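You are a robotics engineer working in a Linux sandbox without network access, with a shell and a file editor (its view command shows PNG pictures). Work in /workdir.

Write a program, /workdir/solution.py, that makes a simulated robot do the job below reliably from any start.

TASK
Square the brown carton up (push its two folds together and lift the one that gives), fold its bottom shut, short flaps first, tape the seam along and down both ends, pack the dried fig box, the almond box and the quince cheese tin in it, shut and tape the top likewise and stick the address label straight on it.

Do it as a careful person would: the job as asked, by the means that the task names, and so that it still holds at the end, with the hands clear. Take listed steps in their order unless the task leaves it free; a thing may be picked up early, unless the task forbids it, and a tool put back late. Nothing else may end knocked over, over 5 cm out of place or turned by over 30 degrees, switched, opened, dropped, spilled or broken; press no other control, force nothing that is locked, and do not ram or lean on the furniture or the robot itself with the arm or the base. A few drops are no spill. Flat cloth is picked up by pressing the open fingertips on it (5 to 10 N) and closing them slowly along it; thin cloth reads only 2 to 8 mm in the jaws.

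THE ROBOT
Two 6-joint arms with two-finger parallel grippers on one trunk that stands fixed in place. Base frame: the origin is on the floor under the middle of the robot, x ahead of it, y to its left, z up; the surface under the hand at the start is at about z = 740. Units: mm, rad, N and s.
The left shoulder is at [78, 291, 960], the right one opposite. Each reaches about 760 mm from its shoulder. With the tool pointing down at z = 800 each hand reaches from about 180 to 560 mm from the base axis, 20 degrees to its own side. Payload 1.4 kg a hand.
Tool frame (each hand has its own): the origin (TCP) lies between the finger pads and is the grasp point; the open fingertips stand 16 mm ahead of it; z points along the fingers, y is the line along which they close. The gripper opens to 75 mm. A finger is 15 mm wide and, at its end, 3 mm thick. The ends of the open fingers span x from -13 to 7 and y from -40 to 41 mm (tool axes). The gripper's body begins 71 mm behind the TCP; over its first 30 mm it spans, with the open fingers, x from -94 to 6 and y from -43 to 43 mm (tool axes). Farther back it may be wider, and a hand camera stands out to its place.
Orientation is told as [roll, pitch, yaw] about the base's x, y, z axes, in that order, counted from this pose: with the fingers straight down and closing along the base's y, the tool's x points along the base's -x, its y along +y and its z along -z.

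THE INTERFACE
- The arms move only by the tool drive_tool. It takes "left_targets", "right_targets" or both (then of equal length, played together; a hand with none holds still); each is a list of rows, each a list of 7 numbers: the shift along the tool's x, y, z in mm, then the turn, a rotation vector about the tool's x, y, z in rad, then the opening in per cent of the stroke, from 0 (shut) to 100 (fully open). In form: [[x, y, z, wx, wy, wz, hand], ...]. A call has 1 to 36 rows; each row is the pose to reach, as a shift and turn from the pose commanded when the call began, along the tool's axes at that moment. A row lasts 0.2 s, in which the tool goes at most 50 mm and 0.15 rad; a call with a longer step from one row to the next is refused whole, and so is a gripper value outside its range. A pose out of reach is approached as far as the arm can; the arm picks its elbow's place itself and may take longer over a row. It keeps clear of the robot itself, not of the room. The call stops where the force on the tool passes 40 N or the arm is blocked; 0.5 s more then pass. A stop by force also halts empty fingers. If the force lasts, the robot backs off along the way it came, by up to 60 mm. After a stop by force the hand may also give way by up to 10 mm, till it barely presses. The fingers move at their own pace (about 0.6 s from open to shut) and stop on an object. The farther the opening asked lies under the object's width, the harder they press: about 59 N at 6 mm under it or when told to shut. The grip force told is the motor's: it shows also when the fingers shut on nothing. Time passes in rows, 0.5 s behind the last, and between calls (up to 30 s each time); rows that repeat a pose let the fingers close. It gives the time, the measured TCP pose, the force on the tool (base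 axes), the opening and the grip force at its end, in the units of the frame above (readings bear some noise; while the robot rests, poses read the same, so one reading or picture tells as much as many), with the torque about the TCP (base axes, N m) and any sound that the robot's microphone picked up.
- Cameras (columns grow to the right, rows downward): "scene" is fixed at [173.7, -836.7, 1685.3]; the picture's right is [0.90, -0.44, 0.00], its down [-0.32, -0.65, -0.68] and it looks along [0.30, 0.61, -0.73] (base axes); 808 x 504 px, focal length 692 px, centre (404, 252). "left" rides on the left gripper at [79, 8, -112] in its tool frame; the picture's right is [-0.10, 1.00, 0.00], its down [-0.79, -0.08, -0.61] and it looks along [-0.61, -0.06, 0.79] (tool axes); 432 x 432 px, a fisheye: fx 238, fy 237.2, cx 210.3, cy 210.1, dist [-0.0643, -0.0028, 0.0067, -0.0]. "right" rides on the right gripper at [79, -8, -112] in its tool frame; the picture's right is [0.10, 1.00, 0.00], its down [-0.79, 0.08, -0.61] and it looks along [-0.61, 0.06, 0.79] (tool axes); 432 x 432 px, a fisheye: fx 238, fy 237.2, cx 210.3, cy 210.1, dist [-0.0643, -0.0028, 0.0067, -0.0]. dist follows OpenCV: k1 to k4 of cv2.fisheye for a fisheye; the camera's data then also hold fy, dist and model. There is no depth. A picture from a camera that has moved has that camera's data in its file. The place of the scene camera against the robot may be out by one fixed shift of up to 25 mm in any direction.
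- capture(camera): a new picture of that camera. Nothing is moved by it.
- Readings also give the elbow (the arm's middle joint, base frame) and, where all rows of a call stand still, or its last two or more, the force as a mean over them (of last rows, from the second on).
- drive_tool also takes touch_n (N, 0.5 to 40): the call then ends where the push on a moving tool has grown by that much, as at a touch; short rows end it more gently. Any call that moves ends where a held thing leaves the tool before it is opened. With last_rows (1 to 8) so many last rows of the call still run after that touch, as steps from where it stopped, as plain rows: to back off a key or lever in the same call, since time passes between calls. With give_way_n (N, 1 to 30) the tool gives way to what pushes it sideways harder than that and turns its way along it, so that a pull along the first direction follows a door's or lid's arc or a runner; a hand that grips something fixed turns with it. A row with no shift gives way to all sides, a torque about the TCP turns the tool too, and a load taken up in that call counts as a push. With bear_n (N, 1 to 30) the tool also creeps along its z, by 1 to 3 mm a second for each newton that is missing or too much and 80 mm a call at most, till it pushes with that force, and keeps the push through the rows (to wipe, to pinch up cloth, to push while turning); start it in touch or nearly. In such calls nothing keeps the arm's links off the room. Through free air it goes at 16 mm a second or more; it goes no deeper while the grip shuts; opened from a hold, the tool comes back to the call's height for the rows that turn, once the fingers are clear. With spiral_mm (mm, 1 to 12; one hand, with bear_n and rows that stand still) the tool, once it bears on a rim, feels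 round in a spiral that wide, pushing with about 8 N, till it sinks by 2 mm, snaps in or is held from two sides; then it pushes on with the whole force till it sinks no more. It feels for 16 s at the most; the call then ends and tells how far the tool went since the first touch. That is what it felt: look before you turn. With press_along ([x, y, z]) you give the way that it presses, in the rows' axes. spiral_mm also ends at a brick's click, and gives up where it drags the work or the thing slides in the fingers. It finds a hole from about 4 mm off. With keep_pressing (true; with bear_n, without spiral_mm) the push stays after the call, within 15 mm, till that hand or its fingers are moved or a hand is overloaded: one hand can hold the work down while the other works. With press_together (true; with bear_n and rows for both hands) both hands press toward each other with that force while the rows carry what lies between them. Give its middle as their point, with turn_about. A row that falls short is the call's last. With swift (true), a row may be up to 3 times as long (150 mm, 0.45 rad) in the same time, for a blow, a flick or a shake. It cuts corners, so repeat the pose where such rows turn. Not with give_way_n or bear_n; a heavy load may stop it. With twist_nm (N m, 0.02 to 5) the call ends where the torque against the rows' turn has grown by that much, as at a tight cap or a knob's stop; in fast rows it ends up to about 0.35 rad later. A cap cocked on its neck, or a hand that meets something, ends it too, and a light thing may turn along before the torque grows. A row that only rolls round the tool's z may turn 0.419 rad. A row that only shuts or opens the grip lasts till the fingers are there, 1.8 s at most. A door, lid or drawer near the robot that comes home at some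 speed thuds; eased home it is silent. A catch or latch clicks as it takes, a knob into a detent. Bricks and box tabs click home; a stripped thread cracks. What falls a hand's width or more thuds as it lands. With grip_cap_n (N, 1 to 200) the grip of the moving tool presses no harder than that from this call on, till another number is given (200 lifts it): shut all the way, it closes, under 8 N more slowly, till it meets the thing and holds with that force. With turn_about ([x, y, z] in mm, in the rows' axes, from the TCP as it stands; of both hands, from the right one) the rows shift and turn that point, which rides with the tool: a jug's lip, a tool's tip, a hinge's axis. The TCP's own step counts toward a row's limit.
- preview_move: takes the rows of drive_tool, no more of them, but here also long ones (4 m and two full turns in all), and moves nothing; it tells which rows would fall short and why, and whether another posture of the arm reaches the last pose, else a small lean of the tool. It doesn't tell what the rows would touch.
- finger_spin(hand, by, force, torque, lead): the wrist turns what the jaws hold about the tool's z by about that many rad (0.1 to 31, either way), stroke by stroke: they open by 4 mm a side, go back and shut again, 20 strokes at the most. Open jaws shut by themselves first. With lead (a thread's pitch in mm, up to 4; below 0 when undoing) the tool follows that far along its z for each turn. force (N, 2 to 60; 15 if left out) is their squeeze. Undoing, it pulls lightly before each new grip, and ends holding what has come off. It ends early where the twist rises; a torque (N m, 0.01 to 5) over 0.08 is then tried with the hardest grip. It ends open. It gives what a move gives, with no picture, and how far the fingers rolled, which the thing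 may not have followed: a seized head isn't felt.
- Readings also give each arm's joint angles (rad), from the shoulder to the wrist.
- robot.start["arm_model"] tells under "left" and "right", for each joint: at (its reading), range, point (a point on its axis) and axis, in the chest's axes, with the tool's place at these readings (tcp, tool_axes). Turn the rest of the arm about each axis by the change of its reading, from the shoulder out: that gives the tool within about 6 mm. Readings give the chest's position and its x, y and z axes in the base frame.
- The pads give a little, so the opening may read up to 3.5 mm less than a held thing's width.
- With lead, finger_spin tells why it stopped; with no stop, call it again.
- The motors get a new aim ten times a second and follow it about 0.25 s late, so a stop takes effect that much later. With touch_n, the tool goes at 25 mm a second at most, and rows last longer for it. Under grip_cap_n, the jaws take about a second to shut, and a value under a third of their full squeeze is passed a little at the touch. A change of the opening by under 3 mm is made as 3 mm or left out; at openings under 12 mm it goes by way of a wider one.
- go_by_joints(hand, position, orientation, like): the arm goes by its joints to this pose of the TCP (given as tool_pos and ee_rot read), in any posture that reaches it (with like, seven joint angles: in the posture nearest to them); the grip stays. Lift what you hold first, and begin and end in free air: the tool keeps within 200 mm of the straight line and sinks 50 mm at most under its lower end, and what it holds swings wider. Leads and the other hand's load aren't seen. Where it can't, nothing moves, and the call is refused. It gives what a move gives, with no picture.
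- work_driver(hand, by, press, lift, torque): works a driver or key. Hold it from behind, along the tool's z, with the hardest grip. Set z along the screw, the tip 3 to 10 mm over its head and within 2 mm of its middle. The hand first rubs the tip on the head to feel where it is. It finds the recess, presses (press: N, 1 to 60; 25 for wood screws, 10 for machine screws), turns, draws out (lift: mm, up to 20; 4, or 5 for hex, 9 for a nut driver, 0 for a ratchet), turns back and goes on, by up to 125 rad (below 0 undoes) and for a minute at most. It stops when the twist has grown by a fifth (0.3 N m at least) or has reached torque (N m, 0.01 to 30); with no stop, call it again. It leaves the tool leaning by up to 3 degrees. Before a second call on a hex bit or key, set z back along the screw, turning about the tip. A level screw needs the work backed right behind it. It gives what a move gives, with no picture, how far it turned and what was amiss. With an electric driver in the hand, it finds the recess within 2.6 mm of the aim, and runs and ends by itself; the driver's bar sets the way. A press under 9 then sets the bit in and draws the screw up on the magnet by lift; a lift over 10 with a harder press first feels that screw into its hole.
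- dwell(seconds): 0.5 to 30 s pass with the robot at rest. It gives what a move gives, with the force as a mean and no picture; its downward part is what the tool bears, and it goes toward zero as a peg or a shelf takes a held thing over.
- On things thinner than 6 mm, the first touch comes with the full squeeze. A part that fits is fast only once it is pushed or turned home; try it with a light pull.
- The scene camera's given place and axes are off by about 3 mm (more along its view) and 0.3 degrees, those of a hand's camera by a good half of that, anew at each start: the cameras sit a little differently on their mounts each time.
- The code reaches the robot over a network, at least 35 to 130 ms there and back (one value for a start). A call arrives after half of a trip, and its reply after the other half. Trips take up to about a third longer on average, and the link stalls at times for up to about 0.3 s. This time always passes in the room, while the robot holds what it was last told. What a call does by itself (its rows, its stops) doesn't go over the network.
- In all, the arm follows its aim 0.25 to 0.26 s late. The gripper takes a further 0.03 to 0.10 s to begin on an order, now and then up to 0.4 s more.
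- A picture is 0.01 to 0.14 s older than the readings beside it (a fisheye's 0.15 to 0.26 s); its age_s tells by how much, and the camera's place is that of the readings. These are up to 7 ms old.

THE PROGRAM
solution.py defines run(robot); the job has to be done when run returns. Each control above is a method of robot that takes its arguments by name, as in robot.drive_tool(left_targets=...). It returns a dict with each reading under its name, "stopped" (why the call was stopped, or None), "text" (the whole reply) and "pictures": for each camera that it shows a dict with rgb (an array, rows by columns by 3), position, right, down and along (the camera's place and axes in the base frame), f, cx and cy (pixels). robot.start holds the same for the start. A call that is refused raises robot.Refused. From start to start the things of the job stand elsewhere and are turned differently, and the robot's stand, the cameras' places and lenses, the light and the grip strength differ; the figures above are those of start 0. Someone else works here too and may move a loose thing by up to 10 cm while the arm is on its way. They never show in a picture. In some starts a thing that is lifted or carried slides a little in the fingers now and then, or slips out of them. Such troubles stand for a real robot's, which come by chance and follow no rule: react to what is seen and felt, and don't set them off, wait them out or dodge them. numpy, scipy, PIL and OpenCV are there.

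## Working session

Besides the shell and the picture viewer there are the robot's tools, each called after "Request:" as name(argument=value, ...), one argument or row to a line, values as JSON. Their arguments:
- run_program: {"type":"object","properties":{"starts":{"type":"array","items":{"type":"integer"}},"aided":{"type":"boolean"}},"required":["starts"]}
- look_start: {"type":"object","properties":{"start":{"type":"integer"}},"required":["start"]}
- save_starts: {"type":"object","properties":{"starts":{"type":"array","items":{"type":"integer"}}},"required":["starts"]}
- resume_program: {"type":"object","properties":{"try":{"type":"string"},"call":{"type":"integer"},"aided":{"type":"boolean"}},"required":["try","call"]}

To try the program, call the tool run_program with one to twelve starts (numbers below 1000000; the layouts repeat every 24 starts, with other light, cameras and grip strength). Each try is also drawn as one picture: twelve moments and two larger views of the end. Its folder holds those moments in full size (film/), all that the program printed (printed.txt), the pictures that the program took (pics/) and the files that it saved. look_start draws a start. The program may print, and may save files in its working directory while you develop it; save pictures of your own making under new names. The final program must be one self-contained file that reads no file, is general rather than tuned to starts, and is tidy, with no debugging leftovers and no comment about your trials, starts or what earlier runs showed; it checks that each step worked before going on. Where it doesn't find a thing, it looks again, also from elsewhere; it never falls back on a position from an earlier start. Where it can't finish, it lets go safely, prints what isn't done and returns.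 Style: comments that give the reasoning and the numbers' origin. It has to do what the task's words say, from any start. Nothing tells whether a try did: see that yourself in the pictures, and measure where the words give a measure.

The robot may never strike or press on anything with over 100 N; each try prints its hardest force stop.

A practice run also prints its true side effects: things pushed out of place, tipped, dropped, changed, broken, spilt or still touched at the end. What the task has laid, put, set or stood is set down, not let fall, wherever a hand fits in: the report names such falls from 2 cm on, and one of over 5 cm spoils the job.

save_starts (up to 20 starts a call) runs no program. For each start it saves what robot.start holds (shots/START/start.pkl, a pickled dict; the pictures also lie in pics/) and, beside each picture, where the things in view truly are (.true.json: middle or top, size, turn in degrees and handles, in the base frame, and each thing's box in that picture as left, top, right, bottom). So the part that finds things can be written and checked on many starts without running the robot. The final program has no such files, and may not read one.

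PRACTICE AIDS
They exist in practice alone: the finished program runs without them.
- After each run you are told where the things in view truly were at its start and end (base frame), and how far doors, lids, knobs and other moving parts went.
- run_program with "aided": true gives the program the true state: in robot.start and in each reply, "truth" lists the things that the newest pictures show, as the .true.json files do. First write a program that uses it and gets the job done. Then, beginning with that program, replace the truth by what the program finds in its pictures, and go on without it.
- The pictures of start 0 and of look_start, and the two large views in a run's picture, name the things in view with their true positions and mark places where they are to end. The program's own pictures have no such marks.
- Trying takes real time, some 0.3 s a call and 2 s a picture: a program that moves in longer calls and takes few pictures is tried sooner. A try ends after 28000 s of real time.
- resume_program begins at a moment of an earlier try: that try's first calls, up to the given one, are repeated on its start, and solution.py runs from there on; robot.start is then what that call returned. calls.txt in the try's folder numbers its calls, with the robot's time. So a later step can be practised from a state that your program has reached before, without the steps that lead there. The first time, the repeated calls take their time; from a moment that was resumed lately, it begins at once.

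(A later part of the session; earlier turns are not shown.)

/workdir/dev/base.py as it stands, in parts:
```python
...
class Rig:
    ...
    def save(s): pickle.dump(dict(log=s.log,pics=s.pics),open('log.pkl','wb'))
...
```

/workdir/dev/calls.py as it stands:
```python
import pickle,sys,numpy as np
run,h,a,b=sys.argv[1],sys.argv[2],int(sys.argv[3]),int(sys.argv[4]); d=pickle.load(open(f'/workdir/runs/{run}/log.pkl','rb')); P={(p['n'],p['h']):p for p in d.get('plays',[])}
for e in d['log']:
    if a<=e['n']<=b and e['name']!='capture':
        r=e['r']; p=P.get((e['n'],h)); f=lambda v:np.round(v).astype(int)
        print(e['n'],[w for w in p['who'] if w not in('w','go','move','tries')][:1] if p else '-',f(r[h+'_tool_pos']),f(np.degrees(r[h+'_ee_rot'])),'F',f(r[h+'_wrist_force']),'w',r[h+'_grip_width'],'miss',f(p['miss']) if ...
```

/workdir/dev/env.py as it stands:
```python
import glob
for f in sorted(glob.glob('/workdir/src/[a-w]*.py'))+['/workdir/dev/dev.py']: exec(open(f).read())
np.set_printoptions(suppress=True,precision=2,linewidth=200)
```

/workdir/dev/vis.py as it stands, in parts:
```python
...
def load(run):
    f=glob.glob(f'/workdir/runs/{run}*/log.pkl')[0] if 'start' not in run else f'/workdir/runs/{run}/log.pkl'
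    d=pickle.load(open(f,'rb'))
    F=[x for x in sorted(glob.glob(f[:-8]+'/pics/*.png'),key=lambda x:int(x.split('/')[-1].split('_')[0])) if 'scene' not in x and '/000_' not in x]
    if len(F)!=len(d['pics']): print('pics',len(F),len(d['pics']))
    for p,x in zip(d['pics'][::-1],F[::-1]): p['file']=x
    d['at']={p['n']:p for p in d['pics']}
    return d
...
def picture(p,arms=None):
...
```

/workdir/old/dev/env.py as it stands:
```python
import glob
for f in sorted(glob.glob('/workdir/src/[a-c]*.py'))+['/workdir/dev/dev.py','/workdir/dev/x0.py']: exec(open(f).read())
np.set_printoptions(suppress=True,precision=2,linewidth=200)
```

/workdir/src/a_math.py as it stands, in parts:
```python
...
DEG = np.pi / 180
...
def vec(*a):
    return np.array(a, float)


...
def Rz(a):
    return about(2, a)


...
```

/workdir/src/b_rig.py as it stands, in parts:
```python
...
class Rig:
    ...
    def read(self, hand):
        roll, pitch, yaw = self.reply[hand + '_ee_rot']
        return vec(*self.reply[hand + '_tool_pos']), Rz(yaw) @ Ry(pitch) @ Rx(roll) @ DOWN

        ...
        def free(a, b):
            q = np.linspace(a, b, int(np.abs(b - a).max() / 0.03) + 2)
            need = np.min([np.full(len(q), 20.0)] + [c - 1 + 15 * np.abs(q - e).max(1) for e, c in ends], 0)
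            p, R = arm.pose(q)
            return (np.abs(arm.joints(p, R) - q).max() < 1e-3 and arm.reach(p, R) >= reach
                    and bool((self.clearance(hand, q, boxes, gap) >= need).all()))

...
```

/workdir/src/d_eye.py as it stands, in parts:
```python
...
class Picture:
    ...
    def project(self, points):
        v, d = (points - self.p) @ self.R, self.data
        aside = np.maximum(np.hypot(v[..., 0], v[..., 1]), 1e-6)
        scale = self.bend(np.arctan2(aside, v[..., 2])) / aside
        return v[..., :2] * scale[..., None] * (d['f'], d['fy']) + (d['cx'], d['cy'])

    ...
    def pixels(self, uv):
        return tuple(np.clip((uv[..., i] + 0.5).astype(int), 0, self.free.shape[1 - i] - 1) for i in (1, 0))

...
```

```bash
cd /workdir; export OMP_NUM_THREADS=1; for s in 163 154 155 156 157 160; do n=$(grep "inside fig" runs/092_start$s/log.txt | head -1 | sed 's/.*#\([0-9]*\)\].*/\1/'); echo "== $s"; python3 dev/calls.py 092_start$s left $((n-5)) $((n)) | cut -c1-160; done; cat src/b_rig.py
```

```text
== 163
458 ['lower'] [459 -13 820] [-23  19  70] F [ 0 -1  0] w 51.6 miss [ 0  0 -1] 
459 ['lower'] [460 -13 803] [-24  19  71] F [0 1 1] w 51.6 miss [ 0  0 -1] 
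460 ['stow'] [458 -10 799] [-23  18  71] F [-1  0  1] w 58.8 miss [-2  2 -5] 
461 ['stow'] [467  -9 802] [-23  18  71] F [-4  1  0] w 54.8 miss [-3  3 -7] 
462 ['stow'] [434  -3 962] [-10  19  76] F [ 3  0 -3] w 54.8 miss [  0   3 -12] 
== 154
467 ['lower'] [455 -15 818] [-23  17  67] F [1 0 0] w 51.8 miss [0 0 1] 
468 ['lower'] [455 -15 800] [-23  17  67] F [ 1 -1  1] w 51.8 miss [0 0 1] 
469 ['stow'] [455 -14 798] [-23  17  67] F [-1  0  2] w 58.8 miss [ 0  0 -1] 
470 ['stow'] [463 -14 804] [-22  17  68] F [-5  1  0] w 44.0 miss [-1  1  0] 
471 ['stow'] [427  -7 970] [-10  19  72] F [-1  1 -3] w 43.7 miss [ 1  1 -2] 
== 155
406 ['lower'] [449 -16 817] [-23  18  69] F [0 0 1] w 51.8 miss [0 0 0] 
407 ['lower'] [450 -16 799] [-23  17  69] F [0 0 0] w 51.8 miss [0 1 0] 
408 ['stow'] [451 -16 798] [-23  18  69] F [0 1 2] w 58.9 miss [ 1  1 -1] 
409 ['stow'] [459 -16 804] [-22  18  70] F [-5  2  2] w 44.2 miss [-1  0 -1] 
410 ['stow'] [426  -7 966] [-10  19  74] F [ 0  0 -2] w 43.8 miss [ 4  1 -5] 
== 156
489 ['lower'] [463 -12 815] [-24  14  67] F [0 0 0] w 51.7 miss [1 1 0] 
490 ['lower'] [463 -12 796] [-24  14  67] F [1 1 0] w 51.7 miss [ 1  1 -1] 
491 ['stow'] [463 -12 794] [-24  14  67] F [-1 -1  2] w 58.8 miss [ 0  1 -3] 
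492 ['stow'] [470 -13 801] [-24  14  67] F [-5  2  0] w 43.9 miss [-1  1 -1] 
493 ['stow'] [431  -6 965] [-11  17  70] F [-2  0 -2] w 43.7 miss [ 1 -1 -5] 
== 157
459 ['lower'] [457  -9 813] [-21  16  72] F [ 0 -1  1] w 51.8 miss [ 2 -1  2] 
460 ['lower'] [458  -9 795] [-21  16  72] F [ 1 -1  1] w 51.8 miss [ 3 -2  1] 
461 ['stow'] [457  -8 793] [-21  16  73] F [0 0 2] w 58.9 miss [ 2  0 -1] 
462 ['stow'] [467  -8 799] [-20  16  73] F [-4  2  1] w 44.2 miss [2 0 0] 
463 ['stow'] [430  -1 964] [-8 17 77] F [-4  2 -3] w 44.2 miss [ 4  0 -2] 
== 160
474 ['lower'] [452  -8 809] [-20  16  70] F [1 0 0] w 51.8 miss [1 0 0] 
475 ['lower'] [452  -8 791] [-20  16  70] F [0 0 0] w 51.8 miss [1 0 0] 
476 ['stow'] [452  -7 791] [-20  16  70] F [-1 -1  2] w 58.8 miss [ 1  1 -1] 
477 ['stow'] [458 -10 796] [-20  17  70] F [-5  1  1] w 43.8 miss [-1 -1 -1] 
478 ['stow'] [422  -3 964] [-7 17 74] F [ 0  0 -2] w 43.8 miss [ 0 -1 -1] 


# ---------------------------------------------------------------- moving the arms

# Measured by reversing each joint in free air: how far it stays behind its command, and its play behind the reading.
DRAG = vec(0.28, 0.62, 0.52, 0.33, 0.48, 0.40) * DEG
PLAY = vec(0.18, 0.03, 0.03, 0.03, 0.06, 0.09) * DEG
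RUB = vec(0, 0, 0, 0.11, 0.11, 0.11)         # the share of a carried load that adds to the wrist's friction
STIFFNESS = vec(80, 80, 80, 10, 10, 10)      # N m/rad, from the give under known loads
TIP = vec(-1, 0, 16)                         # middle of the fingertips, tool frame
OPEN = 75.0
STAND = Box((-50, 0, 600), np.eye(3), (450, 1000, 600))     # the plate that carries the arms


def to(p=None, R=None, gap=None, push=None):
    """A waypoint: TCP, tool axes, opening (mm) and the force to press with; None keeps what was."""
    return [p, R, gap, push]


def tip_at(point, R, spot=TIP, gap=None, push=None):
    """The waypoint that puts a spot of the tool (or of what it holds) on a point."""
    return to(point - R @ spot, R, gap, push)


def backed(way, by, gap=None):
    """The waypoint this far back along the fingers."""
    return to(way[0] - by * way[1][:, 2], way[1], gap)


HIGH = to(vec(330, 440, 1280), axes(vec(1, 0.3, -0.3), -Z))       # where the left hand lets the right arm pass under it


def camera_axes(data):
    return np.column_stack([data['right'], data['down'], data['along']])


class Arm:
    """What is known of one arm. All poses but `sent` are true ones, with the reading errors taken out."""

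    def __init__(self, hand):
        self.hand = hand
        self.offset, self.shift, self.eye = np.zeros(6), np.zeros(3), np.zeros(6)     # joints, base, camera mount
        self.fixing = None              # the camera's place and axes in the tool frame, as told
        self.wood = (0.3, 0.6, 85)      # the table's redness, yellowness and brightness in this hand's camera
        self.sense = np.zeros(6)        # the way each joint last moved, -1 to 1
        self.trim = np.zeros(6)         # what is left of the following error
        self.gap, self.push, self.spot = OPEN, np.zeros(3), TIP
        self.load = None                # weight (N) and its place in the tool frame
        self.holding = self.held = None     # a held thing's name, and balls that cover it
        self.grip = None                # the hand's pose in that thing's frame
        self.width = None               # the opening on a held thing
        self.aim = self.sent = None
        self.unsure = False             # a stop has left the robot's command only roughly known

    def empty(self):
        self.load = self.holding = self.held = self.width = None
        self.spot = TIP

    def joints(self, p, R):
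        return ik(self.hand, p - self.shift, R)[0]

    def pose(self, q):
        p, R = fk(self.hand, q)
        return p + self.shift, R

    def strain(self, q, push):
        """How far the joints give under the load and a push."""
        torque = joint_torque(self.hand, q, push, self.spot)
        if self.load is not None:
            torque = torque + joint_torque(self.hand, q, self.load[0] * Z, self.load[1])
        return torque / STIFFNESS

    def lead(self, q, sense, push):
        """How far the command has to lie beyond a true posture: reading error, strain and friction."""
        strain = self.strain(q, push)
        return (DRAG + PLAY + RUB * abs(strain) * (self.load is not None)) * sense + strain + self.trim - self.offset

    def guess_command(self, q):
        self.unsure, self.sent = True, fk(self.hand, q)
        self.aim = self.pose(q - self.lead(q + self.offset, self.sense, self.push))

    def reach(self, p, R, push=NOTHING):
        """Margin (rad) to the joints' ends, which hold for the command."""
        q, margin = ik(self.hand, p - self.shift, R)
        if np.min(margin) < -0.1:
            return -1.0
        return float(np.min(ik(self.hand, *fk(self.hand, q - self.offset + self.strain(q, push)))[1]))

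    def balls(self, q, gap=None):
        gap = self.gap if gap is None else gap
        centres, radii = arm_balls(self.hand, q, max(gap, self.width or 0), self.held)
        return centres + self.shift, radii

    def commanded(self, q, push, gap=None):
        """The arm as the robot's own guard sees it, which refuses rows that bring the two within some 15 mm."""
        return arm_balls(self.hand, q - self.offset + self.strain(q, push), self.gap if gap is None else gap)

    def along(self, ways):
        """The postures and pushes of a list of waypoints."""
        return (self.joints(np.array([w[0] for w in ways]), np.array([w[1] for w in ways])),
                np.array([NOTHING if w[3] is None else w[3] for w in ways]))


class Rig:
    """Both arms, driven in true poses, and the things that free moves keep away from."""

    def __init__(self, robot):
        self.robot, self.reply = robot, robot.start
        self.carton, self.table, self.things = None, None, {}
        self.homes = {}                 # where each thing lay when it was first lifted
        self.touched = set()            # the flaps that may have been bent since they were last seen
        self.arm = {h: Arm(h) for h in HANDS}
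        self.rng = np.random.default_rng(0)
        for h in HANDS:
            self.arm[h].sent = self.arm[h].aim = p, R = self.read(h)
            camera = self.reply['pictures'][h]
            self.arm[h].fixing = (camera['position'] - p) @ R, R.T @ camera_axes(camera)

    def read(self, hand):
        roll, pitch, yaw = self.reply[hand + '_ee_rot']
        return vec(*self.reply[hand + '_tool_pos']), Rz(yaw) @ Ry(pitch) @ Rx(roll) @ DOWN

    def posture(self, hand):
        arm = self.arm[hand]
        return ik(hand, *self.read(hand))[0] + arm.offset - PLAY * arm.sense

    def at(self, hand):
        return self.arm[hand].pose(self.posture(hand))

    def point(self, hand, spot=TIP):
        p, R = self.at(hand)
        return p + R @ spot

    def miss(self, hand):
        """How far the hand's spot stands from its aim. A push that meets nothing takes it 3 mm a newton too far."""
        arm = self.arm[hand]
        return self.point(hand, arm.spot) - arm.aim[0] - arm.aim[1] @ arm.spot

    def opening(self, hand):
        return self.reply[hand + '_grip_width']

    def wait(self, seconds):
        self.reply = self.robot.dwell(seconds=seconds)

    def check_grip(self, hand, what):
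        """The pads give, so a held thing reads up to 3.5 mm narrower than it is."""
        if not -min(6, 0.8 * self.arm[hand].width) < self.opening(hand) - self.arm[hand].width < 5:
            raise Retry(f'the {what} is not in the {hand} hand')

    def grip(self, hand, gap, cap=200):
        self.reply = self.robot.drive_tool(**{hand + '_targets': [[0, 0, 0, 0, 0, 0, gap / OPEN * 100]]},
                                           grip_cap_n=cap)
        self.arm[hand].gap = gap
        if self.trouble():        # letting go under strain, the robot puts its command where the hand is
            self.arm[hand].guess_command(ik(hand, *self.read(hand))[0])

    def trouble(self):
        """Why the last call was stopped or fell short, if it did."""
        return self.reply['stopped'] or ' '.join(str(text) for key, text in self.reply.items() if 'out of reach' in key)

    def steps(self, ways, speed, turn):
        """Cuts the waypoints of one or both hands into rows that keep in step."""
        rows = {h: [] for h in ways}
        last = {h: [*self.arm[h].aim, self.arm[h].gap, self.arm[h].push] for h in ways}
        for i in range(max(map(len, ways.values()))):
            goal = {h: [old if new is None else new for new, old in zip(w[min(i, len(w) - 1)], last[h])]
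                    for h, w in ways.items()}
            spin = {h: rotvec(last[h][1].T @ goal[h][1]) for h in ways}
            n = max(int(np.ceil(max(norm(goal[h][0] - last[h][0]) / speed, norm(spin[h]) / turn,
                                    norm(goal[h][3] - last[h][3]) / 2, 1) - 1e-6)) for h in ways)
            for h in ways:
                a, b = last[h], goal[h]
                rows[h] += [(a[0] + (b[0] - a[0]) * t, a[1] @ rot(spin[h] * t), b[2], a[3] + (b[3] - a[3]) * t)
                            for t in np.arange(1, n + 1) / n]
            last = goal
        return rows

    def go(self, left=None, right=None, speed=25, turn=0.1, hold=0):
        """Straight moves through the waypoints; speed (mm) and turn (rad) are per row."""
        ways = {h: w for h, w in zip(HANDS, (left, right)) if w is not None}
        rows = self.steps(ways, speed, turn)
        self.play({h: r + r[-1:] * hold for h, r in rows.items()})

    def move(self, hand, *ways, **options):
        self.go(**{hand: list(ways)}, **options)

    def shift(self, hand, by, **options):
        self.move(hand, to(self.arm[hand].aim[0] + by), **options)

    def commands(self, rows):
        """For each row: the pose to send, the joints' sense, and its number. The lead may split a step in two."""
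        plan = {h: [] for h in rows}
        state = {h: (self.arm[h].joints(*self.arm[h].aim), self.arm[h].sense, ik(h, *self.arm[h].sent)[0])
                 for h in rows}
        for i in range(min(35, *map(len, rows.values()))):
            new, parts = {}, 1
            for h, (before, sense, sent) in state.items():
                q = self.arm[h].joints(*rows[h][i][:2])
                sense = np.clip(sense + (q - before) / (0.15 * DEG), -1, 1)
                new[h] = q, sense, q + self.arm[h].lead(q, sense, rows[h][i][3])
                (p0, R0), (p1, R1) = fk(h, sent), fk(h, new[h][2])
                parts = max(parts, int(np.ceil(max(norm(p1 - p0) / 47, norm(rotvec(R0.T @ R1)) / 0.125))))
            for h in rows:
                plan[h] += [(*fk(h, q), new[h][1], i) for q in np.linspace(state[h][2], new[h][2], parts + 1)[1:]]
            state = new
        return plan

    def braced(self, hand, entry, row):
        """The same posture with the elbow pulling against its friction, and shoulder and wrist resting on theirs.

        The robot may take the arm for blocked if a call ends with the tool more than 25 mm and 4 mm a newton behind
        its command. The gun on a level hand just about does that; braced, the lag is less and the force reads more.
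        """
        arm, (p, R, sense, i) = self.arm[hand], entry
        q = arm.joints(*row[:2])
        strain = arm.strain(q, row[3])
        if arm.load is None or norm(fk(hand, q + strain)[0] - fk(hand, q)[0]) < 25:
            return entry
        new = np.where(abs(strain * STIFFNESS) > 0.3, np.sign(strain) * (1, -1.3, 1.3, -2.5, -1, -1), sense)
        return *fk(hand, ik(hand, p, R)[0] + arm.lead(q, new, row[3]) - arm.lead(q, sense, row[3])), new, i

    def play(self, rows):
        """Sends the rows. A stop ends the step, but for the robot's notice that something has left an empty hand."""
        while all(rows.values()):
            plan, targets = self.commands(rows), {}
            # A call ends before it has turned by 1.9 rad, where rotation vectors stop adding up well.
            beyond = [[norm(rotvec(self.arm[h].sent[1].T @ R)) > 1.9 for _, R, *_ in plan[h]] for h in plan]
            count = min(35, *(np.argmax(flags + [True]) for flags in beyond))
            for h in plan:
                following = plan[h][count][3] if plan[h][count:] else plan[h][-1][3] + 1
                plan[h] = plan[h][:count]
                if any(self.arm[k].load for k in plan):
                    plan[h].append(self.braced(h, plan[h][-1], rows[h][plan[h][-1][3]]))
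                p0, R0 = self.arm[h].sent
                targets[h + '_targets'] = [[*R0.T @ (p - p0), *rotvec(R0.T @ R), rows[h][i][2] / OPEN * 100]
                                           for p, R, _, i in plan[h]]
            self.reply = self.robot.drive_tool(**targets)
            stopped = self.trouble()
            row = re.search(r'row (\d+)', stopped)
            for h in plan:
                arm, done = self.arm[h], plan[h][:int(row.group(1))] if row else plan[h]
                start = done[-2][:2] if done[1:] else arm.sent
                p, R, arm.sense, i = done[-1]
                arm.sent, arm.aim, (arm.gap, arm.push) = (p, R), rows[h][i][:2], rows[h][i][2:]
                if stopped:
                    self.after_stop(h, start)
                    following = i
            if 'measured one' in stopped:
                self.after_reset()
            if stopped and ('left the tool' not in stopped or any(self.arm[h].width for h in rows)):
                raise Retry(stopped)
            rows = {h: rest[following:] for h, rest in rows.items()}

    def after_stop(self, hand, start):
        """A stop leaves the command on the row's line as far as the tool got (0.1 rad count as 30 mm)."""
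        arm, (p, R) = self.arm[hand], self.read(hand)
        line, spin = arm.sent[0] - start[0], rotvec(start[1].T @ arm.sent[1])
        got = ((p - start[0]) @ line + 9e4 * rotvec(start[1].T @ R) @ spin) / max(line @ line + 9e4 * spin @ spin, 1e-9)
        arm.guess_command(ik(hand, start[0] + line * got, start[1] @ rot(spin * np.clip(got, 0, 1)))[0])

    def after_reset(self):
        """Some stops put the commands of both hands on their measured poses. A load then sags by 3/4 of its strain."""
        for hand, arm in self.arm.items():
            q, arm.push = ik(hand, *self.read(hand))[0], NOTHING
            arm.guess_command(q + 0.75 * arm.strain(q, NOTHING))

    def settle(self, hand):
        """In free air: takes out what is left of the following error."""
        arm = self.arm[hand]
        arm.trim = np.clip(arm.trim + arm.joints(*arm.aim) - self.posture(hand), -0.1, 0.1)
        self.move(hand, to(), hold=1)

    def anchor(self, hand):
        """In free air: sets the robot's command to a known pose, as all rows count from it."""
        arm = self.arm[hand]
        angles = Rotation.from_matrix(arm.sent[1] @ DOWN).as_euler('xyz')
        with suppress(self.robot.Refused):
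            self.reply = self.robot.go_by_joints(hand=hand, position=arm.sent[0].tolist(), orientation=angles.tolist(),
                                                 like=self.reply[hand + '_joint angles'])
            arm.unsure = False

    # -- free moves

    def room(self, without=()):
        """The boxes of the carton's boards and of all things on the table, but for the named ones."""
        without = [*without, *(arm.holding for arm in self.arm.values())]
        boxes = [box for name, box in self.things.items() if name not in without]
        return boxes + (self.carton.boxes(without) if self.carton else [])

    def clearance(self, hand, q, boxes, gap=None, other=True, push=NOTHING):
        """For each posture, the least gap to the table, the stand, the boxes and, with a margin, the other arm.

        other is True for the other arm where it stands, or the waypoints that it is going to pass.
        """
        arm, mate = self.arm[hand], self.arm[OTHER[hand]]
        centres, radii = arm.balls(q, gap)
        gaps = [centres[..., 2] - radii - TABLE] + [b.distance(centres) - radii for b in boxes]
        least = np.minimum(np.min(gaps, 0).min(-1), (STAND.distance(centres - arm.shift) - radii)[..., :-2].min(-1))
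        if other:
            ways = [to(*mate.aim, mate.gap, mate.push)] if other is True else other
            theirs, pushes = mate.along(ways)
            least = np.min([least, apart((centres, radii), mate.balls(theirs, ways[0][2])) - 10,
                            apart(arm.commanded(q, push, gap), mate.commanded(theirs, pushes, ways[0][2])) - 20], 0)
        return least

    def judge(self, hand, ways, boxes, gap=None, other=True):
        """Least joint margin (rad) and least gap (mm) over a list of waypoints."""
        q, push = self.arm[hand].along(ways)
        reach = self.arm[hand].reach(np.array([w[0] for w in ways]), np.array([w[1] for w in ways]), push)
        return reach, float(self.clearance(hand, q, boxes, gap, other, push).min()) if reach >= 0 else -1e3

    def choose(self, hand, options, plan, boxes, gap=None, room=8, other=True):
        """The option whose waypoints leave 0.15 rad at the joints and `room` mm around the arm, or come nearest.

        Each option begins with its cost, in shares of these margins; `plan` makes the waypoints of the rest.
        Returns the share that is reached, and the option.
        """
        best = -np.inf, -np.inf, None
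        for cost, *option in sorted(options, key=lambda o: o[0]):
            if 1 - cost <= best[0]:
                break
            reach, clear = self.judge(hand, plan(*option), boxes, gap, other)
            share = min(reach / 0.15, clear / room, 1)
            if share - cost > best[0]:
                best = share - cost, share, option
        return best[1:]

    def route(self, hand, goal, gap):
        """A path in joint space that keeps 20 mm off everything, or less close to its two ends."""
        arm, boxes = self.arm[hand], self.room()
        start = arm.joints(*arm.aim)
        ends = [(q, float(self.clearance(hand, q, boxes, gap))) for q in (start, goal)]
        reach = min(0.03, arm.reach(*arm.aim) - 1e-3, arm.reach(*arm.pose(goal)) - 1e-3)

        def free(a, b):
            q = np.linspace(a, b, int(np.abs(b - a).max() / 0.03) + 2)
            need = np.min([np.full(len(q), 20.0)] + [c - 1 + 15 * np.abs(q - e).max(1) for e, c in ends], 0)
            p, R = arm.pose(q)
            return (np.abs(arm.joints(p, R) - q).max() < 1e-3 and arm.reach(p, R) >= reach
                    and bool((self.clearance(hand, q, boxes, gap) >= need).all()))

        if free(start, goal):
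            return [start, goal]
        # Two trees grow toward each other (RRT-connect); the path is then cut short.
        trees = [[(start, None)], [(goal, None)]]
        low, high = np.minimum(start, goal) - 0.7, np.maximum(start, goal) + 0.7
        for attempt in range(1500):
            mine, theirs = trees[attempt % 2], trees[1 - attempt % 2]
            wish = self.rng.uniform(np.maximum(low, RANGE[:, 0]), np.minimum(high, RANGE[:, 1]))
            near = min(mine, key=lambda node: norm(node[0] - wish))
            new = near[0] + (wish - near[0]) * min(1, self.rng.uniform(0.08, 0.6) / norm(wish - near[0]))
            if not free(near[0], new):
                continue
            mine.append((new, near))
            meet = min(theirs, key=lambda node: norm(node[0] - new))
            if free(new, meet[0]):
                break
        else:
            raise Retry(f'the {hand} arm finds no free way')
        halves = []
        for node in ((mine[-1], meet) if attempt % 2 == 0 else (meet, mine[-1])):
            halves.append([])
            while node:
                halves[-1].append(node[0])
                node = node[1]
        path = halves[0][::-1] + halves[1]
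        for _ in range(40):
            i, j = sorted(self.rng.integers(0, len(path) - 1, 2))
            a, b = (path[k] + (path[k + 1] - path[k]) * self.rng.random() for k in (i, j))
            if i < j and free(a, b):
                path = path[:i + 1] + [a, b] + path[j + 1:]
        return path

    def travel(self, hand, way, pace=1.0):
        """Takes one hand to a waypoint through free air. The fingers open only there, where they have room."""
        arm = self.arm[hand]
        gap = arm.gap if way[2] is None else way[2]
        if arm.reach(way[0], way[1]) < 0.02:
            raise Retry(f'the {hand} arm cannot reach {np.round(way[0])}')
        if arm.unsure:
            self.anchor(hand)
        arm.trim = np.zeros(6)
        path = self.route(hand, arm.joints(way[0], way[1]), arm.gap)
        fine = np.vstack([np.linspace(a, b, 40) for a, b in zip(path, path[1:])])
        p, R = arm.pose(fine)
        turn = np.linalg.norm(Rotation.from_matrix(np.swapaxes(R[:-1], 1, 2) @ R[1:]).as_rotvec(), axis=1)
        # Rows of 36 mm or 0.11 rad leave room for the lead under the call's limits; the ends are eased.
        cost = np.r_[0, np.cumsum(np.maximum(np.linalg.norm(np.diff(p, axis=0), axis=1) / 36, turn / 0.11))] / pace
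        share = np.r_[0.5, np.ones(max(int(np.ceil(cost[-1] - 1.1)), 0)), 0.6]
        marks = np.cumsum(share) / share.sum() * cost[-1]
        p, R = arm.pose(np.column_stack([np.interp(marks, cost, column) for column in fine.T]))
        rows = [(a, b, min(gap, arm.gap), NOTHING) for a, b in zip(p, R)]
        self.play({hand: rows + [(p[-1], R[-1], gap, NOTHING)] * int(gap > arm.gap)})
        if np.abs(arm.joints(*arm.aim) - self.posture(hand)).max() > 0.08:       # friction explains up to 0.05 rad
            self.anchor(hand)

    def come(self, hand, way):
        """Travels to a waypoint and comes to rest exactly there."""
        self.travel(hand, way)
        self.settle(hand)

    def rest(self, *hands):
        """Takes the hands to their own sides, above all things and out of each other's way."""
        for hand in hands:
            place = vec(310, 330 * SIDE[hand], 985)
            if norm(self.arm[hand].aim[0] - place) > 30:
                self.travel(hand, to(place, DOWN, self.arm[hand].gap if self.arm[hand].width else OPEN))

    def back_off(self, hand):
        """After trouble: stops pressing, lets go of any flap, and takes the straight way out that has most room."""
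        arm = self.arm[hand]
        if arm.width and self.opening(hand) < arm.width - 8:
            if arm.holding in self.things:        # it has slipped out, and is looked for under the hand first
                thing = self.things[arm.holding]
                below = self.point(hand, arm.load[1])
                self.things[arm.holding] = thing.at(vec(*below[:2], thing.p[2]), thing.yaw)
            arm.empty()
        elif arm.width and not arm.holding:
            arm.empty()
            self.grip(hand, 35)
        arm.trim, (p, R) = np.zeros(6), self.at(hand)
        ways = [[to(p + unit(d) * far, R) for far in (15, 35, 60)]
                for d in [Z, -R[:, 2]] + [lift * Z + level(a) for lift in (0.3, 1.5) for a in np.arange(8) * np.pi / 4]]
        room = lambda way: sum(min(self.judge(hand, [w], self.room())[1], 30) for w in way)
        if self.clearance(hand, self.posture(hand), self.room()) < 15 or arm.push.any():
            self.move(hand, to(push=NOTHING), max(ways, key=room)[-1], speed=10)


def persistent(step):
    """Lets a step begin again when it meets trouble. Each step starts from what was last seen."""
    @wraps(step)
    def tries(rig, *args):
        for _ in range(5):
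            try:
                return step(rig, *args)
            except Retry as trouble:
                last = trouble
                recover(rig)
        raise GiveUp(str(last))
    return tries


def recover(rig):
    """Frees both hands and looks at the carton. A hand that is stopped again gets another turn."""
    for _ in range(3):
        for hand in HANDS * 2:
            with suppress(Retry):
                rig.back_off(hand)
        with suppress(Retry):
            if rig.arm['right'].aim[0][1] > 50:       # it lies under the left arm, which has to make way first
                rig.travel('left', HIGH)
                rig.rest('right')
            return look(rig, 'left' if rig.arm['right'].holding or rig.arm['left'].aim[0][1] < 200 else 'right')
```

```bash
cd /workdir; export OMP_NUM_THREADS=1; ls runs/092_start149/pics | grep png | tail -16 | tr '\n' ' '; echo; ls runs/092_start163/pics | grep png | tail -16 | tr '\n' ' '; python3 - <<'E'
import pickle
for s in (149,163):
    L=pickle.load(open(f'runs/092_start{s}/log.pkl','rb'))
    print(type(L), len(L))
E
cat dev/stows.py | head -40
```

```text
580_left.png 583_left.png 587_left.png 598_left.png 602_right.png 609_right.png 610_right.png 621_right.png 625_right.png 630_right.png 635_right.png 638_right.png 643_right.png 648_right.png 654_right.png 660_right.png 
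557_left.png 560_left.png 565_left.png 575_left.png 579_right.png 585_right.png 586_right.png 598_right.png 602_right.png 605_right.png 610_right.png 613_right.png 617_right.png 622_right.png 628_right.png 634_right.png <class 'dict'> 4
<class 'dict'> 4
# stows.py runs : where the fig lay before the almond came, and the misses of the last lowering
exec(open('/workdir/dev/vis.py').read())
import os
for run in sys.argv[1:]:
  for f in sorted(glob.glob(f'/workdir/runs/{run}*/log.txt')):
    t=open(f).read(); d=pickle.load(open(f[:-3]+'pkl','rb')); P={p['n']:p for p in d['plays'] if 'stow' in p['who']}
    if not P: continue
    out=[]; L={e['n']:e['r'] for e in d['log']}
    ns=sorted(P)
    for a,b in zip(ns,ns[1:]):
        h=P[b]['h']
        if b==a+1 and L[b][h+'_grip_width']>L[a][h+'_grip_width']+3: out.append(f"{h[0]} miss {P[a]['miss'][2]:3.0f} F{L[a][h+'_wrist_force'][2]:3.0f} w{L[b][h+'_grip_width']:.1f}")
    pos=[]
    for mk in ('fig','almond','packed'):
        m=re.search(rf'mark {mk} call (\d+)',t)
        for p in d['pics']:
            if m and int(m[1])-1<=p['n']<int(m[1])+14:
                T={x['name']:x for x in p['truth']}; k={'fig':'dried fig box','almond':'almond box','packed':'quince cheese tin'}[mk]
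                c=re.search(rf"\[#{p['n']} \w\] c=\[ *(-?\d+) +(-?\d+) +(\d+)\] yaw (-?[\d.]+).*?err \[ *(-?\d+) +(-?\d+) +-?\d+\] \[ *\S+ +\S+ +(-?[\d.]+)",t)
                if k in T and c:
                    yaw=(float(c[4])-float(c[7]))*DEG; v=(np.array(T[k]['centre'][:2])+[float(x) for x in re.search(r'gauge \[(.*?)\]',t)[1].split()[:2]]-[int(c[1])-int(c[5]),int(c[2])-int(c[6])])@Rz(yaw)[:2,:2]
                    pos.append(f"{mk[:3]} {v[0]:3.0f} {v[1]:3.0f} y{wrap(T[k]['yaw']-yaw/DEG+90,180)*(mk!='packed'):2.0f} t{T[k].get('tilt',0)}"); break
    print(f.split('/')[-2][:3],f.split('/')[-2][9:].ljust(3),*([' | '.join(out),'||'] if 'M' in os.environ else []),' | '.join(pos))
```

```bash
cd /workdir; python3 - <<'E'
from PIL import Image,ImageDraw
fs=[('149','621'),('149','625'),('163','598'),('163','602')]
W=Image.new('RGB',(432*4,432))
for i,(s,n) in enumerate(fs):
    im=Image.open(f'runs/092_start{s}/pics/{n}_right.png').convert('RGB'); ImageDraw.Draw(im).text((4,4),s+' '+n,fill=(255,255,0)); W.paste(im,(432*i,0))
W.save('v/s.png')
E
```

```text
(no output)
```

View /workdir/v/s.png

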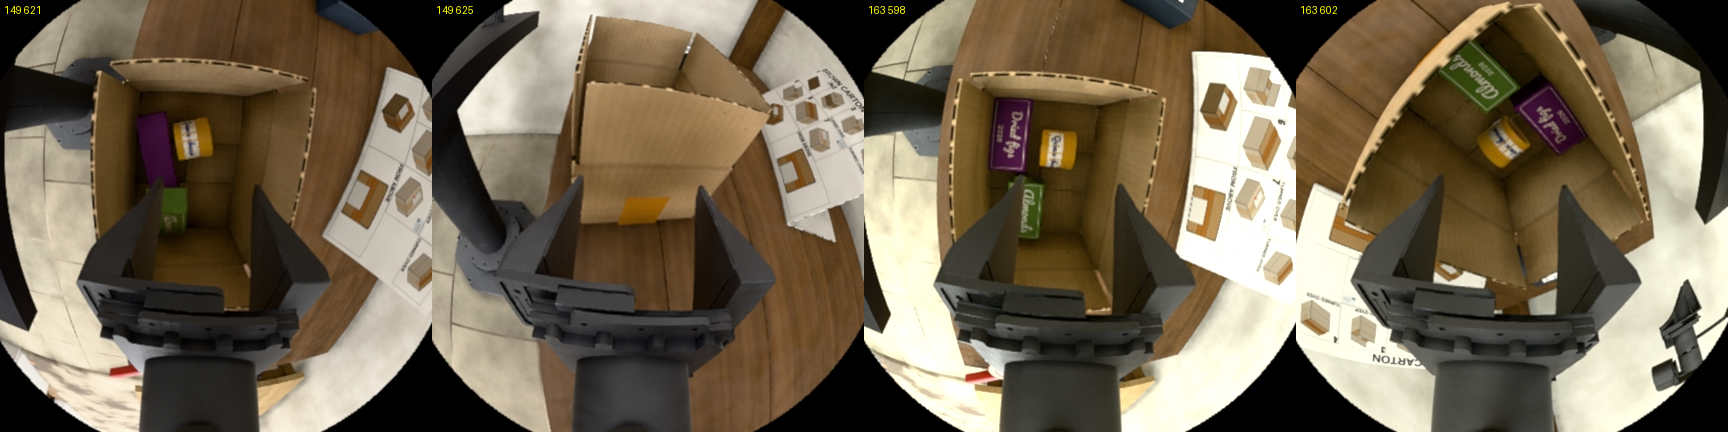

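```bash
cd /workdir; cat src/d_eye.py | head -150; grep -n "KINDS" -A14 src/e_find.py | head -60; cat dev/vis.py
```

```text
# ---------------------------------------------------------------- pictures

BINS = 12                     # directions that edges are sorted by


class Picture:
    """A hand camera's picture. p and R are the camera's true place and its axes (right, down, along)."""

    def __init__(self, data, arm, reading, balls):
        self.data, self.arm, self.hand, self.reading, self.known = data, arm, arm.hand, reading, {}
        self.p, self.R = p, R = self.place(arm.offset, arm.shift, arm.eye)
        light = cv2.GaussianBlur(data['rgb'].astype(np.float32), (0, 0), 0.8)
        red, green, blue = np.moveaxis(np.log(light + 6), -1, 0)
        self.tone = np.log(light.mean(2) + 12)
        self.redness, self.yellowness, self.bright = red - green, green - blue, light.max(2)
        # What the arms hide, and the corners beyond the lens's circle, are left out.
        hidden = np.zeros(self.tone.shape, np.uint8)
        for centre, uv, radius in zip(balls[0] - p, self.project(balls[0]), balls[1]):
            if centre @ R[:, 2] > 0.35 * norm(centre) and norm(centre) > 1.5 * radius + 20:
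                size = int(data['f'] * (1.3 * radius + 1.5) / norm(centre) + 1)
                cv2.circle(hidden, tuple(uv.astype(int).tolist()), size, 1, -1)
        v, u = np.indices(hidden.shape)
        self.free = ((cv2.morphologyEx(hidden, cv2.MORPH_CLOSE, np.ones((15, 15))) == 0)
                     & (np.hypot(u - data['cx'], v - data['cy']) < 232))
        self.free[:3] = self.free[-3:] = self.free[:, :3] = self.free[:, -3:] = False

    def place(self, offset, shift, eye):
        """The camera's pose if the joints, the arm's base and the camera's mount are out by this much."""
        p, R = fk(self.hand, self.reading + offset)
        return p + shift + R @ (self.arm.fixing[0] + eye[:3]), R @ rot(eye[3:]) @ self.arm.fixing[1]

    def bend(self, angle):
        return angle * np.polyval([*self.data['dist'][::-1], 1], angle * angle)

    def project(self, points):
        v, d = (points - self.p) @ self.R, self.data
        aside = np.maximum(np.hypot(v[..., 0], v[..., 1]), 1e-6)
        scale = self.bend(np.arctan2(aside, v[..., 2])) / aside
        return v[..., :2] * scale[..., None] * (d['f'], d['fy']) + (d['cx'], d['cy'])

    def onto(self, uv, height):
        """Where the pixels' rays meet a level plane."""
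        d, angles = self.data, np.linspace(0, 1.5, 300)
        xy = (uv - vec(d['cx'], d['cy'])) / (d['f'], d['fy'])
        aside = np.maximum(np.linalg.norm(xy, axis=-1, keepdims=True), 1e-9)
        angle = np.interp(aside, self.bend(angles), angles)
        rays = np.concatenate([xy / aside * np.sin(angle), np.cos(angle)], -1) @ self.R.T
        return self.p + rays * (height - self.p[2]) / np.minimum(rays[..., 2:], -0.05)

    def pixels(self, uv):
        return tuple(np.clip((uv[..., i] + 0.5).astype(int), 0, self.free.shape[1 - i] - 1) for i in (1, 0))

    def shows(self, points):
        return self.free[self.pixels(self.project(points))]

    def mask(self, colour):
        """The limits lie midway between the things' colours under many lights; the browns go by the table's own."""
        a, b = self.redness, self.yellowness
        red, yellow, bright = self.arm.wood
        gain = self.bright / bright
        return self.free & {
            'brown': lambda: (a > 0.05) & (a < 0.62) & (b > 0.17),
            'wood': lambda: (a > 0.55 * red) & (b > 0.4 * yellow),
            'card': lambda: (a > 0.45 * red) & (a < red) & (b > 0.5 * yellow) & (b < 0.92 * yellow) & (gain > 1.35),
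            'yellow': lambda: (a > 0.05) & (a < red + 0.04) & (b > 0.8 * yellow) & (gain > 1.85),
            'green': lambda: (a < -0.03) & (b > 0.3),
            'purple': lambda: (a > 0.15) & (b < -0.15),
            'red': lambda: (a > 0.62) & (b > -0.1) & (b < a - 0.2),
            'white': lambda: (a > -0.2) & (a < 0.55 * red) & (b > -0.2) & (b < 0.5 * yellow) & (gain > 1.15)}[colour]()

    def table_colour(self):
        """In a view of the table, the wood is the darker part of what is brown."""
        brown = self.mask('brown')
        low, high = np.percentile(self.bright[brown], (15, 45)) if brown.any() else (0, 0)
        wood = brown & (self.bright >= low) & (self.bright <= high)
        layers = self.redness, self.yellowness, self.bright
        return [np.median(layer[wood]) for layer in layers] if wood.any() else self.arm.wood

    def blobs(self, colour):
        """Outlines of the patches of one colour, the largest first."""
        mask = cv2.morphologyEx(self.mask(colour).astype(np.uint8), cv2.MORPH_CLOSE, np.ones((3, 3)))
        outlines = cv2.findContours(mask, cv2.RETR_EXTERNAL, cv2.CHAIN_APPROX_NONE)[0]
        return sorted((o for o in outlines if cv2.contourArea(o) > 60), key=cv2.contourArea, reverse=True)

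    def edges(self, colour):
        """The edge points beside a colour, the nearest of them for each direction and pixel, and the sharpness."""
        if colour not in self.known:
            self.known[colour] = self.find_edges(colour)
        return self.known[colour]

    def find_edges(self, colour):
        layers = [self.tone] + [0.7 * cv2.GaussianBlur(c, (0, 0), 0.7) for c in (self.redness, 0.5 * self.yellowness)]
        slopes = np.array([[cv2.Sobel(c, cv2.CV_32F, i, 1 - i) / 8 for c in layers] for i in (1, 0)])
        du, dv = np.take_along_axis(slopes, np.hypot(*slopes).argmax(0)[None, None], 1)[:, 0]
        steep = np.hypot(du, dv)
        grain = max(float(np.median(steep[self.mask('brown') | (steep == steep.min())])), 0.005)
        ridge = cv2.Canny((du * 2e4).astype(np.int16), (dv * 2e4).astype(np.int16), 4e4 * grain, 7e4 * grain,
                          L2gradient=True)
        if colour in ('brown', 'yellow'):
            beside = cv2.dilate(self.mask(colour).astype(np.uint8), np.ones((5, 5)))
        else:                 # only the patches' outlines count, not the print on them
            beside = cv2.drawContours(np.zeros_like(ridge), self.blobs(colour), -1, 1, 4)
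        v, u = np.nonzero((ridge > 0) & (beside > 0) & self.free)
        across = np.column_stack([du[v, u], dv[v, u]]) / steep[v, u, None]
        before, after = (ndimage.map_coordinates(steep, [v + s * across[:, 1], u + s * across[:, 0]], order=1)
                         for s in (-1, 1))
        peak = np.clip((after - before) / np.maximum(4 * steep[v, u] - 2 * (before + after), 1e-6), -0.7, 0.7)
        spots = np.vstack([(-1e3, -1e3), np.column_stack([u, v]) + across * peak[:, None]])
        nearest = np.zeros((BINS,) + ridge.shape, np.int32)
        for k in range(BINS):
            members = np.nonzero(abs(wrap(np.arctan2(across[:, 1], across[:, 0]) - k * np.pi / BINS, np.pi)) < 0.33)[0]
            sheet = np.ones_like(ridge)
            sheet[v[members], u[members]] = 0
            labels = cv2.distanceTransformWithLabels(sheet, cv2.DIST_L2, 5, labelType=cv2.DIST_LABEL_PIXEL)[1]
            nearest[k] = np.r_[0, members + 1][labels]
        return spots, nearest, np.minimum(cv2.dilate(steep, np.ones((3, 3))) / (10 * grain), 1)

    def misses(self, colour, uv, normal):
        """From each pixel to the nearest edge of its direction: the way across the edge, and the squared distance."""
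        spots, nearest, _ = self.edges(colour)
        bins = np.round(np.arctan2(normal[..., 1], normal[..., 0]) * BINS / np.pi).astype(int) % BINS
        way = spots[nearest[(bins, *self.pixels(uv))]] - uv
        across = way[..., 0] * normal[..., 0] + way[..., 1] * normal[..., 1]
        return across, 0.85 * across ** 2 + 0.15 * (way[..., 0] ** 2 + way[..., 1] ** 2)

    def trace(self, points, tangents):
        """Pixels of edge points, the edges' normals there, and weights that are less for foreshortened edges."""
        uv = self.project(points)
        step = self.project(points + 0.1 * tangents) - uv
        length = np.maximum(np.hypot(step[..., 0], step[..., 1]), 1e-9)
        return uv, step[..., ::-1] * (-1, 1) / length[..., None], np.minimum(length * 2, 1) * self.free[self.pixels(uv)]


def cast(origin, rays, boxes):
    """How far each ray goes till it meets a box, and that face's normal."""
    far, normal = np.full(len(rays), 1e4), np.zeros_like(rays)
    for box in boxes:
        o, d = (origin - box.centre) @ box.R, rays @ box.R + 1e-12
        enter = -o / d - box.half / abs(d)
        t = enter.max(1)
        hit = np.nonzero((t < (-o / d + box.half / abs(d)).min(1)) & (t > 0) & (t < far))[0]
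        far[hit], normal[hit] = t[hit], box.R.T[enter[hit].argmax(1)]
    return far, normal


def visible(picture, colour, points, tangents, solids):
    """Which edge points show: those on the outline, and on the carton also where faces meet or overlap."""
    seen = picture.shows(points)
43:KINDS = {
44-    'fig': Kind('purple', solid(NOTHING, GOODS['fig']), 18, SQUARE, (NOTHING, GOODS['fig'])),
45-    'almond': Kind('green', solid(NOTHING, GOODS['almond']), 17, SQUARE, (NOTHING, GOODS['almond'])),
46-    'tin': Kind('yellow', ring(26, 22, 24), 22, 0, (NOTHING, GOODS['tin'])),
47-    'label': Kind('white', lines(*(LABEL * (x, y, 0) / 2 for x, y in ((1, 1), (1, -1), (-1, -1), (-1, 1), (1, 1)))),
48-                  75, 0.87, (vec(14, 0, -36), (144, 120, 78))),
49-    'gun': Kind('red', joined(ring(37.5, 25), solid(vec(-125, -27, 0), (127, 21, 24))), 29, np.pi,
50-                (vec(-36.5, -10.5, 0), (310, 130, 58))),
51-    'leaflet': Kind('white', lines(vec(45, 210, 90), vec(0, 210, 0), vec(0, -210, 0), vec(45, -210, 90)), 1, 0.7,
52-                    (vec(97, 0, 132), (194, 420, 266))),
53-}
54-
55-
56-class Thing(Box):
57-    """The room that a thing on the table takes up, with the place p and the yaw of its own frame."""
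--
60:        centre, size = KINDS[name].room
61-        super().__init__(p + Rz(yaw) @ centre, Rz(yaw), size)
62-        self.name, self.p, self.yaw = name, p, yaw
63-
64-    def at(self, p, yaw):
65-        return Thing(self.name, p, yaw)
66-
67-
68-def fit_thing(picture, name, p, R, spread=(6, 6, 1.5, 0.005, 0.005, 0.12), blur=4.0):
69:    kind = KINDS[name]
70-    shape = lambda x: placed(kind.shape, p + x[:3], rot(x[3:]) @ R)
71-    fit = refine(picture, kind.colour, shape, np.zeros(6), spread, blur)
72-    fit.pose = p + fit.x[:3], rot(fit.x[3:]) @ R
73-    return fit
74-
75-
76-def guesses(picture, name):
77-    """Poses of a thing on the table that roughly explain the patches of its colour."""
78:    kind = KINDS[name]
79-    if name == 'leaflet':     # it runs into the wall's white, so all of the table's back is searched
80-        starts = [(vec(750, 0, kind.height), 260, 20)]
81-    else:
82-        top = kind.height + kind.shape[0][:, 2].mean()
83-        patches = [picture.onto(outline[::3, 0], top) for outline in picture.blobs(kind.colour)[:8]]
84-        starts = [(vec(*patch.mean(0)[:2], kind.height), 15, 5) for patch in patches
85-                  if 30 < np.ptp(patch, axis=0).max() < 190 and norm(patch.mean(0)[:2]) < 1000][:4]
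86-    return [(p + vec(*x[:2], 0), Rz(x[2])) for p, reach, step in starts
87-            for x in sweep(picture, kind.colour, placed(kind.shape, p, np.eye(3)), p, reach, kind.turn, step, 2)]
88-
89-
90-def locate(pictures, name, last=None):
91-    """The thing where the pictures agree best, or None. last is where it was seen before."""
92:    kind = KINDS[name]
93-    known = [(vec(*last.p[:2], kind.height), last.R)] if last else []
94-    fits = [fit_thing(picture, name, *pose, blur=5) for picture in pictures for pose in known + guesses(picture, name)]
95-    enough = len(kind.shape[0]) * (0.1 if kind.shape[2] else 0.3)       # a solid hides two thirds of its edges
96-    fits = [fit for fit in fits if fit.matched > enough and fit.share > (0.5 if last else 0.6)]
97-    if not fits:
98-        return None
99-    agree = lambda a: [b for b in fits if norm(a.pose[0] - b.pose[0]) < 15]
100-    best = max(max(map(agree, fits), key=lambda group: sum(fit.score for fit in group)), key=lambda fit: fit.score)
101-    p, yaw = best.pose[0], heading(best.pose[1][:, 0])
102-    return Thing(name, p, yaw if name == 'gun' else wrap(yaw, np.pi))
103-
exec(open('/workdir/dev/env.py').read())
import sys,time
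from PIL import Image
cv2.setNumThreads(1)
def load(run):
    f=glob.glob(f'/workdir/runs/{run}*/log.pkl')[0] if 'start' not in run else f'/workdir/runs/{run}/log.pkl'
    d=pickle.load(open(f,'rb'))
    F=[x for x in sorted(glob.glob(f[:-8]+'/pics/*.png'),key=lambda x:int(x.split('/')[-1].split('_')[0])) if 'scene' not in x and '/000_' not in x]
    if len(F)!=len(d['pics']): print('pics',len(F),len(d['pics']))
    for p,x in zip(d['pics'][::-1],F[::-1]): p['file']=x
    d['at']={p['n']:p for p in d['pics']}
    return d
def rgb(p):
    if 'rgb' in p: return p['rgb']
    return np.array(Image.open(p['file']).convert('RGB'))
def picture(p,arms=None):
    h=p['cam']; a=arms[h] if arms else Arm(h)
    if 'rgb' not in p:
        a.__dict__.update(p['arm']); pic=Picture(dict(p['data'],rgb=rgb(p)),a,p['reading'],(np.zeros((1,3)),np.zeros(1))); pic.free=np.unpackbits(p['free']).reshape(432,432)>0; return pic
    B=[]
    for k in HANDS:
        c,r=arm_balls(k,p['q'][k],p['gap'][k]); B.append((c+p['at'][k][0]-fk(k,p['q'][k])[0],r))
    a.shift=p['at'][h][0]-fk(h,p['q'][h])[0]; P,R=p['at'][h]; a.fixing=(p['position']-P)@R,R.T@camera_axes(p)
    return Picture(p,a,p['q'][h],(np.vstack([b[0] for b in B]),np.concatenate([b[1] for b in B])))
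def alltruth(d):
    T={}
    for p in ([d['start']] if 'start' in d else [])+d['pics'][:14]: T.update(things(p['truth']))
    return T
def draw(pic,shapes,colour='brown',k=2,text='',edges=False):
    im=cv2.resize(pic.data['rgb'],None,fx=k,fy=k,interpolation=cv2.INTER_CUBIC)
    f=cv2.resize(pic.free.astype(np.uint8),None,fx=k,fy=k,interpolation=0); im[(f==0),2]=np.clip(im[(f==0),2].astype(int)+50,0,255)
    px=lambda u:(int((u[0]+.5)*k),int((u[1]+.5)*k))
    if edges:
        for u in pic.edges(colour)[0][1:]: im[min(px(u)[1],432*k-1),min(px(u)[0],432*k-1)]=(0,255,255)
    for s in shapes:
        col=colour
        if isinstance(s[0],str): col,s=s
        P,T,S=s; v=visible(pic,col,P,T,S); uv,n,w=pic.trace(P[v],T[v]); m=pic.misses(col,uv,n)[1]
        for u,mm in zip(uv,m): cv2.circle(im,px(u),1,(0,255,0) if mm<1.5 else (255,0,0),-1)
    cv2.putText(im,text,(4,18),0,.6,(255,255,0),2); return im
def sheet(ims,cols):
    rows=[np.hstack(ims[i:i+cols]) for i in range(0,len(ims),cols)]; W=max(r.shape[1] for r in rows)
    Image.fromarray(np.vstack([np.pad(r,((0,0),(0,W-r.shape[1]),(0,0))) for r in rows])).save('/workdir/v/s.png')

def clear_of(balls, boxes): return min([float((b.distance(balls[0]) - balls[1]).min()) for b in boxes], default=1e3)
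```

```bash
cd /workdir; export OMP_NUM_THREADS=1; cat > dev/tin_in.py <<'E'
exec(open('/workdir/dev/vis.py').read())
import os
for f in sorted(sum([glob.glob(f'/workdir/runs/{r}*/log.txt') for r in sys.argv[1:]],[])):
    t=open(f).read(); run=f.split('/')[-2]
    if 'inside tin' not in t: continue
    d=load(run); out=[]
    for m in re.finditer(r'\[#(\d+)\] inside (\w+) (\w+)',t):
        n=int(m[1]); p=[q for q in d['pics'] if q['n'] in (n,n-1)][-1]
        cs=list(re.finditer(r'\[#\d+ \w\] c=\[ *(-?\d+) +(-?\d+) +(\d+)\] yaw (-?[\d.]+)',t[:m.start()]))[-1]
        P=vec(*map(float,cs.groups()[:3])); R=Rz(float(cs[4])*DEG)
        pic=picture(p)
        spots=np.array([P+R@vec(x,y,-12) for x,y in product(range(-65,66,5),range(-95,96,5))])
        px=pic.pixels(pic.project(spots)); fr=pic.free[px]; b=pic.yellowness[px][fr]; br=pic.bright[px][fr]; a=pic.redness[px][fr]
        out.append(f"{m[2][:3]}{m[3][0]} "+' '.join(str(int(((b>np.median(b)+k)&(a>0.1)&(br>g*np.median(br))).sum())) for k,g in ((0.3,1.2),(0.5,1.2),(0.7,1))))
    print(run,' | '.join(out))
E
python3 dev/tin_in.py 092
```

```text
092_start149 figT 0 0 48 | almT 0 0 0 | tinF 50 40 30 | tinF 0 0 0
092_start154 figT 1 0 0 | almT 0 0 0 | tinT 67 48 27
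092_start155 figT 0 0 0 | almT 0 0 0 | tinT 65 46 28
092_start156 figT 1 0 0 | almT 37 1 0 | tinT 164 96 76
092_start157 figT 0 0 0 | almT 0 0 0 | tinT 86 60 26
092_start158 figT 0 0 0 | almT 0 0 0 | tinT 68 49 21
092_start159 figT 0 0 0 | almT 0 0 0 | tinT 64 46 23
092_start160 figT 0 0 0 | almT 0 0 0 | tinT 57 30 13
092_start161 figT 0 0 0 | almT 0 0 0 | tinT 63 36 17
092_start162 figT 0 0 0 | almT 0 0 0 | tinT 67 45 26
092_start163 figT 0 0 46 | almT 0 0 0 | tinF 44 37 38 | tinF 57 48 46
092_start164 figT 0 0 0 | almT 0 0 0 | tinT 56 33 19
```

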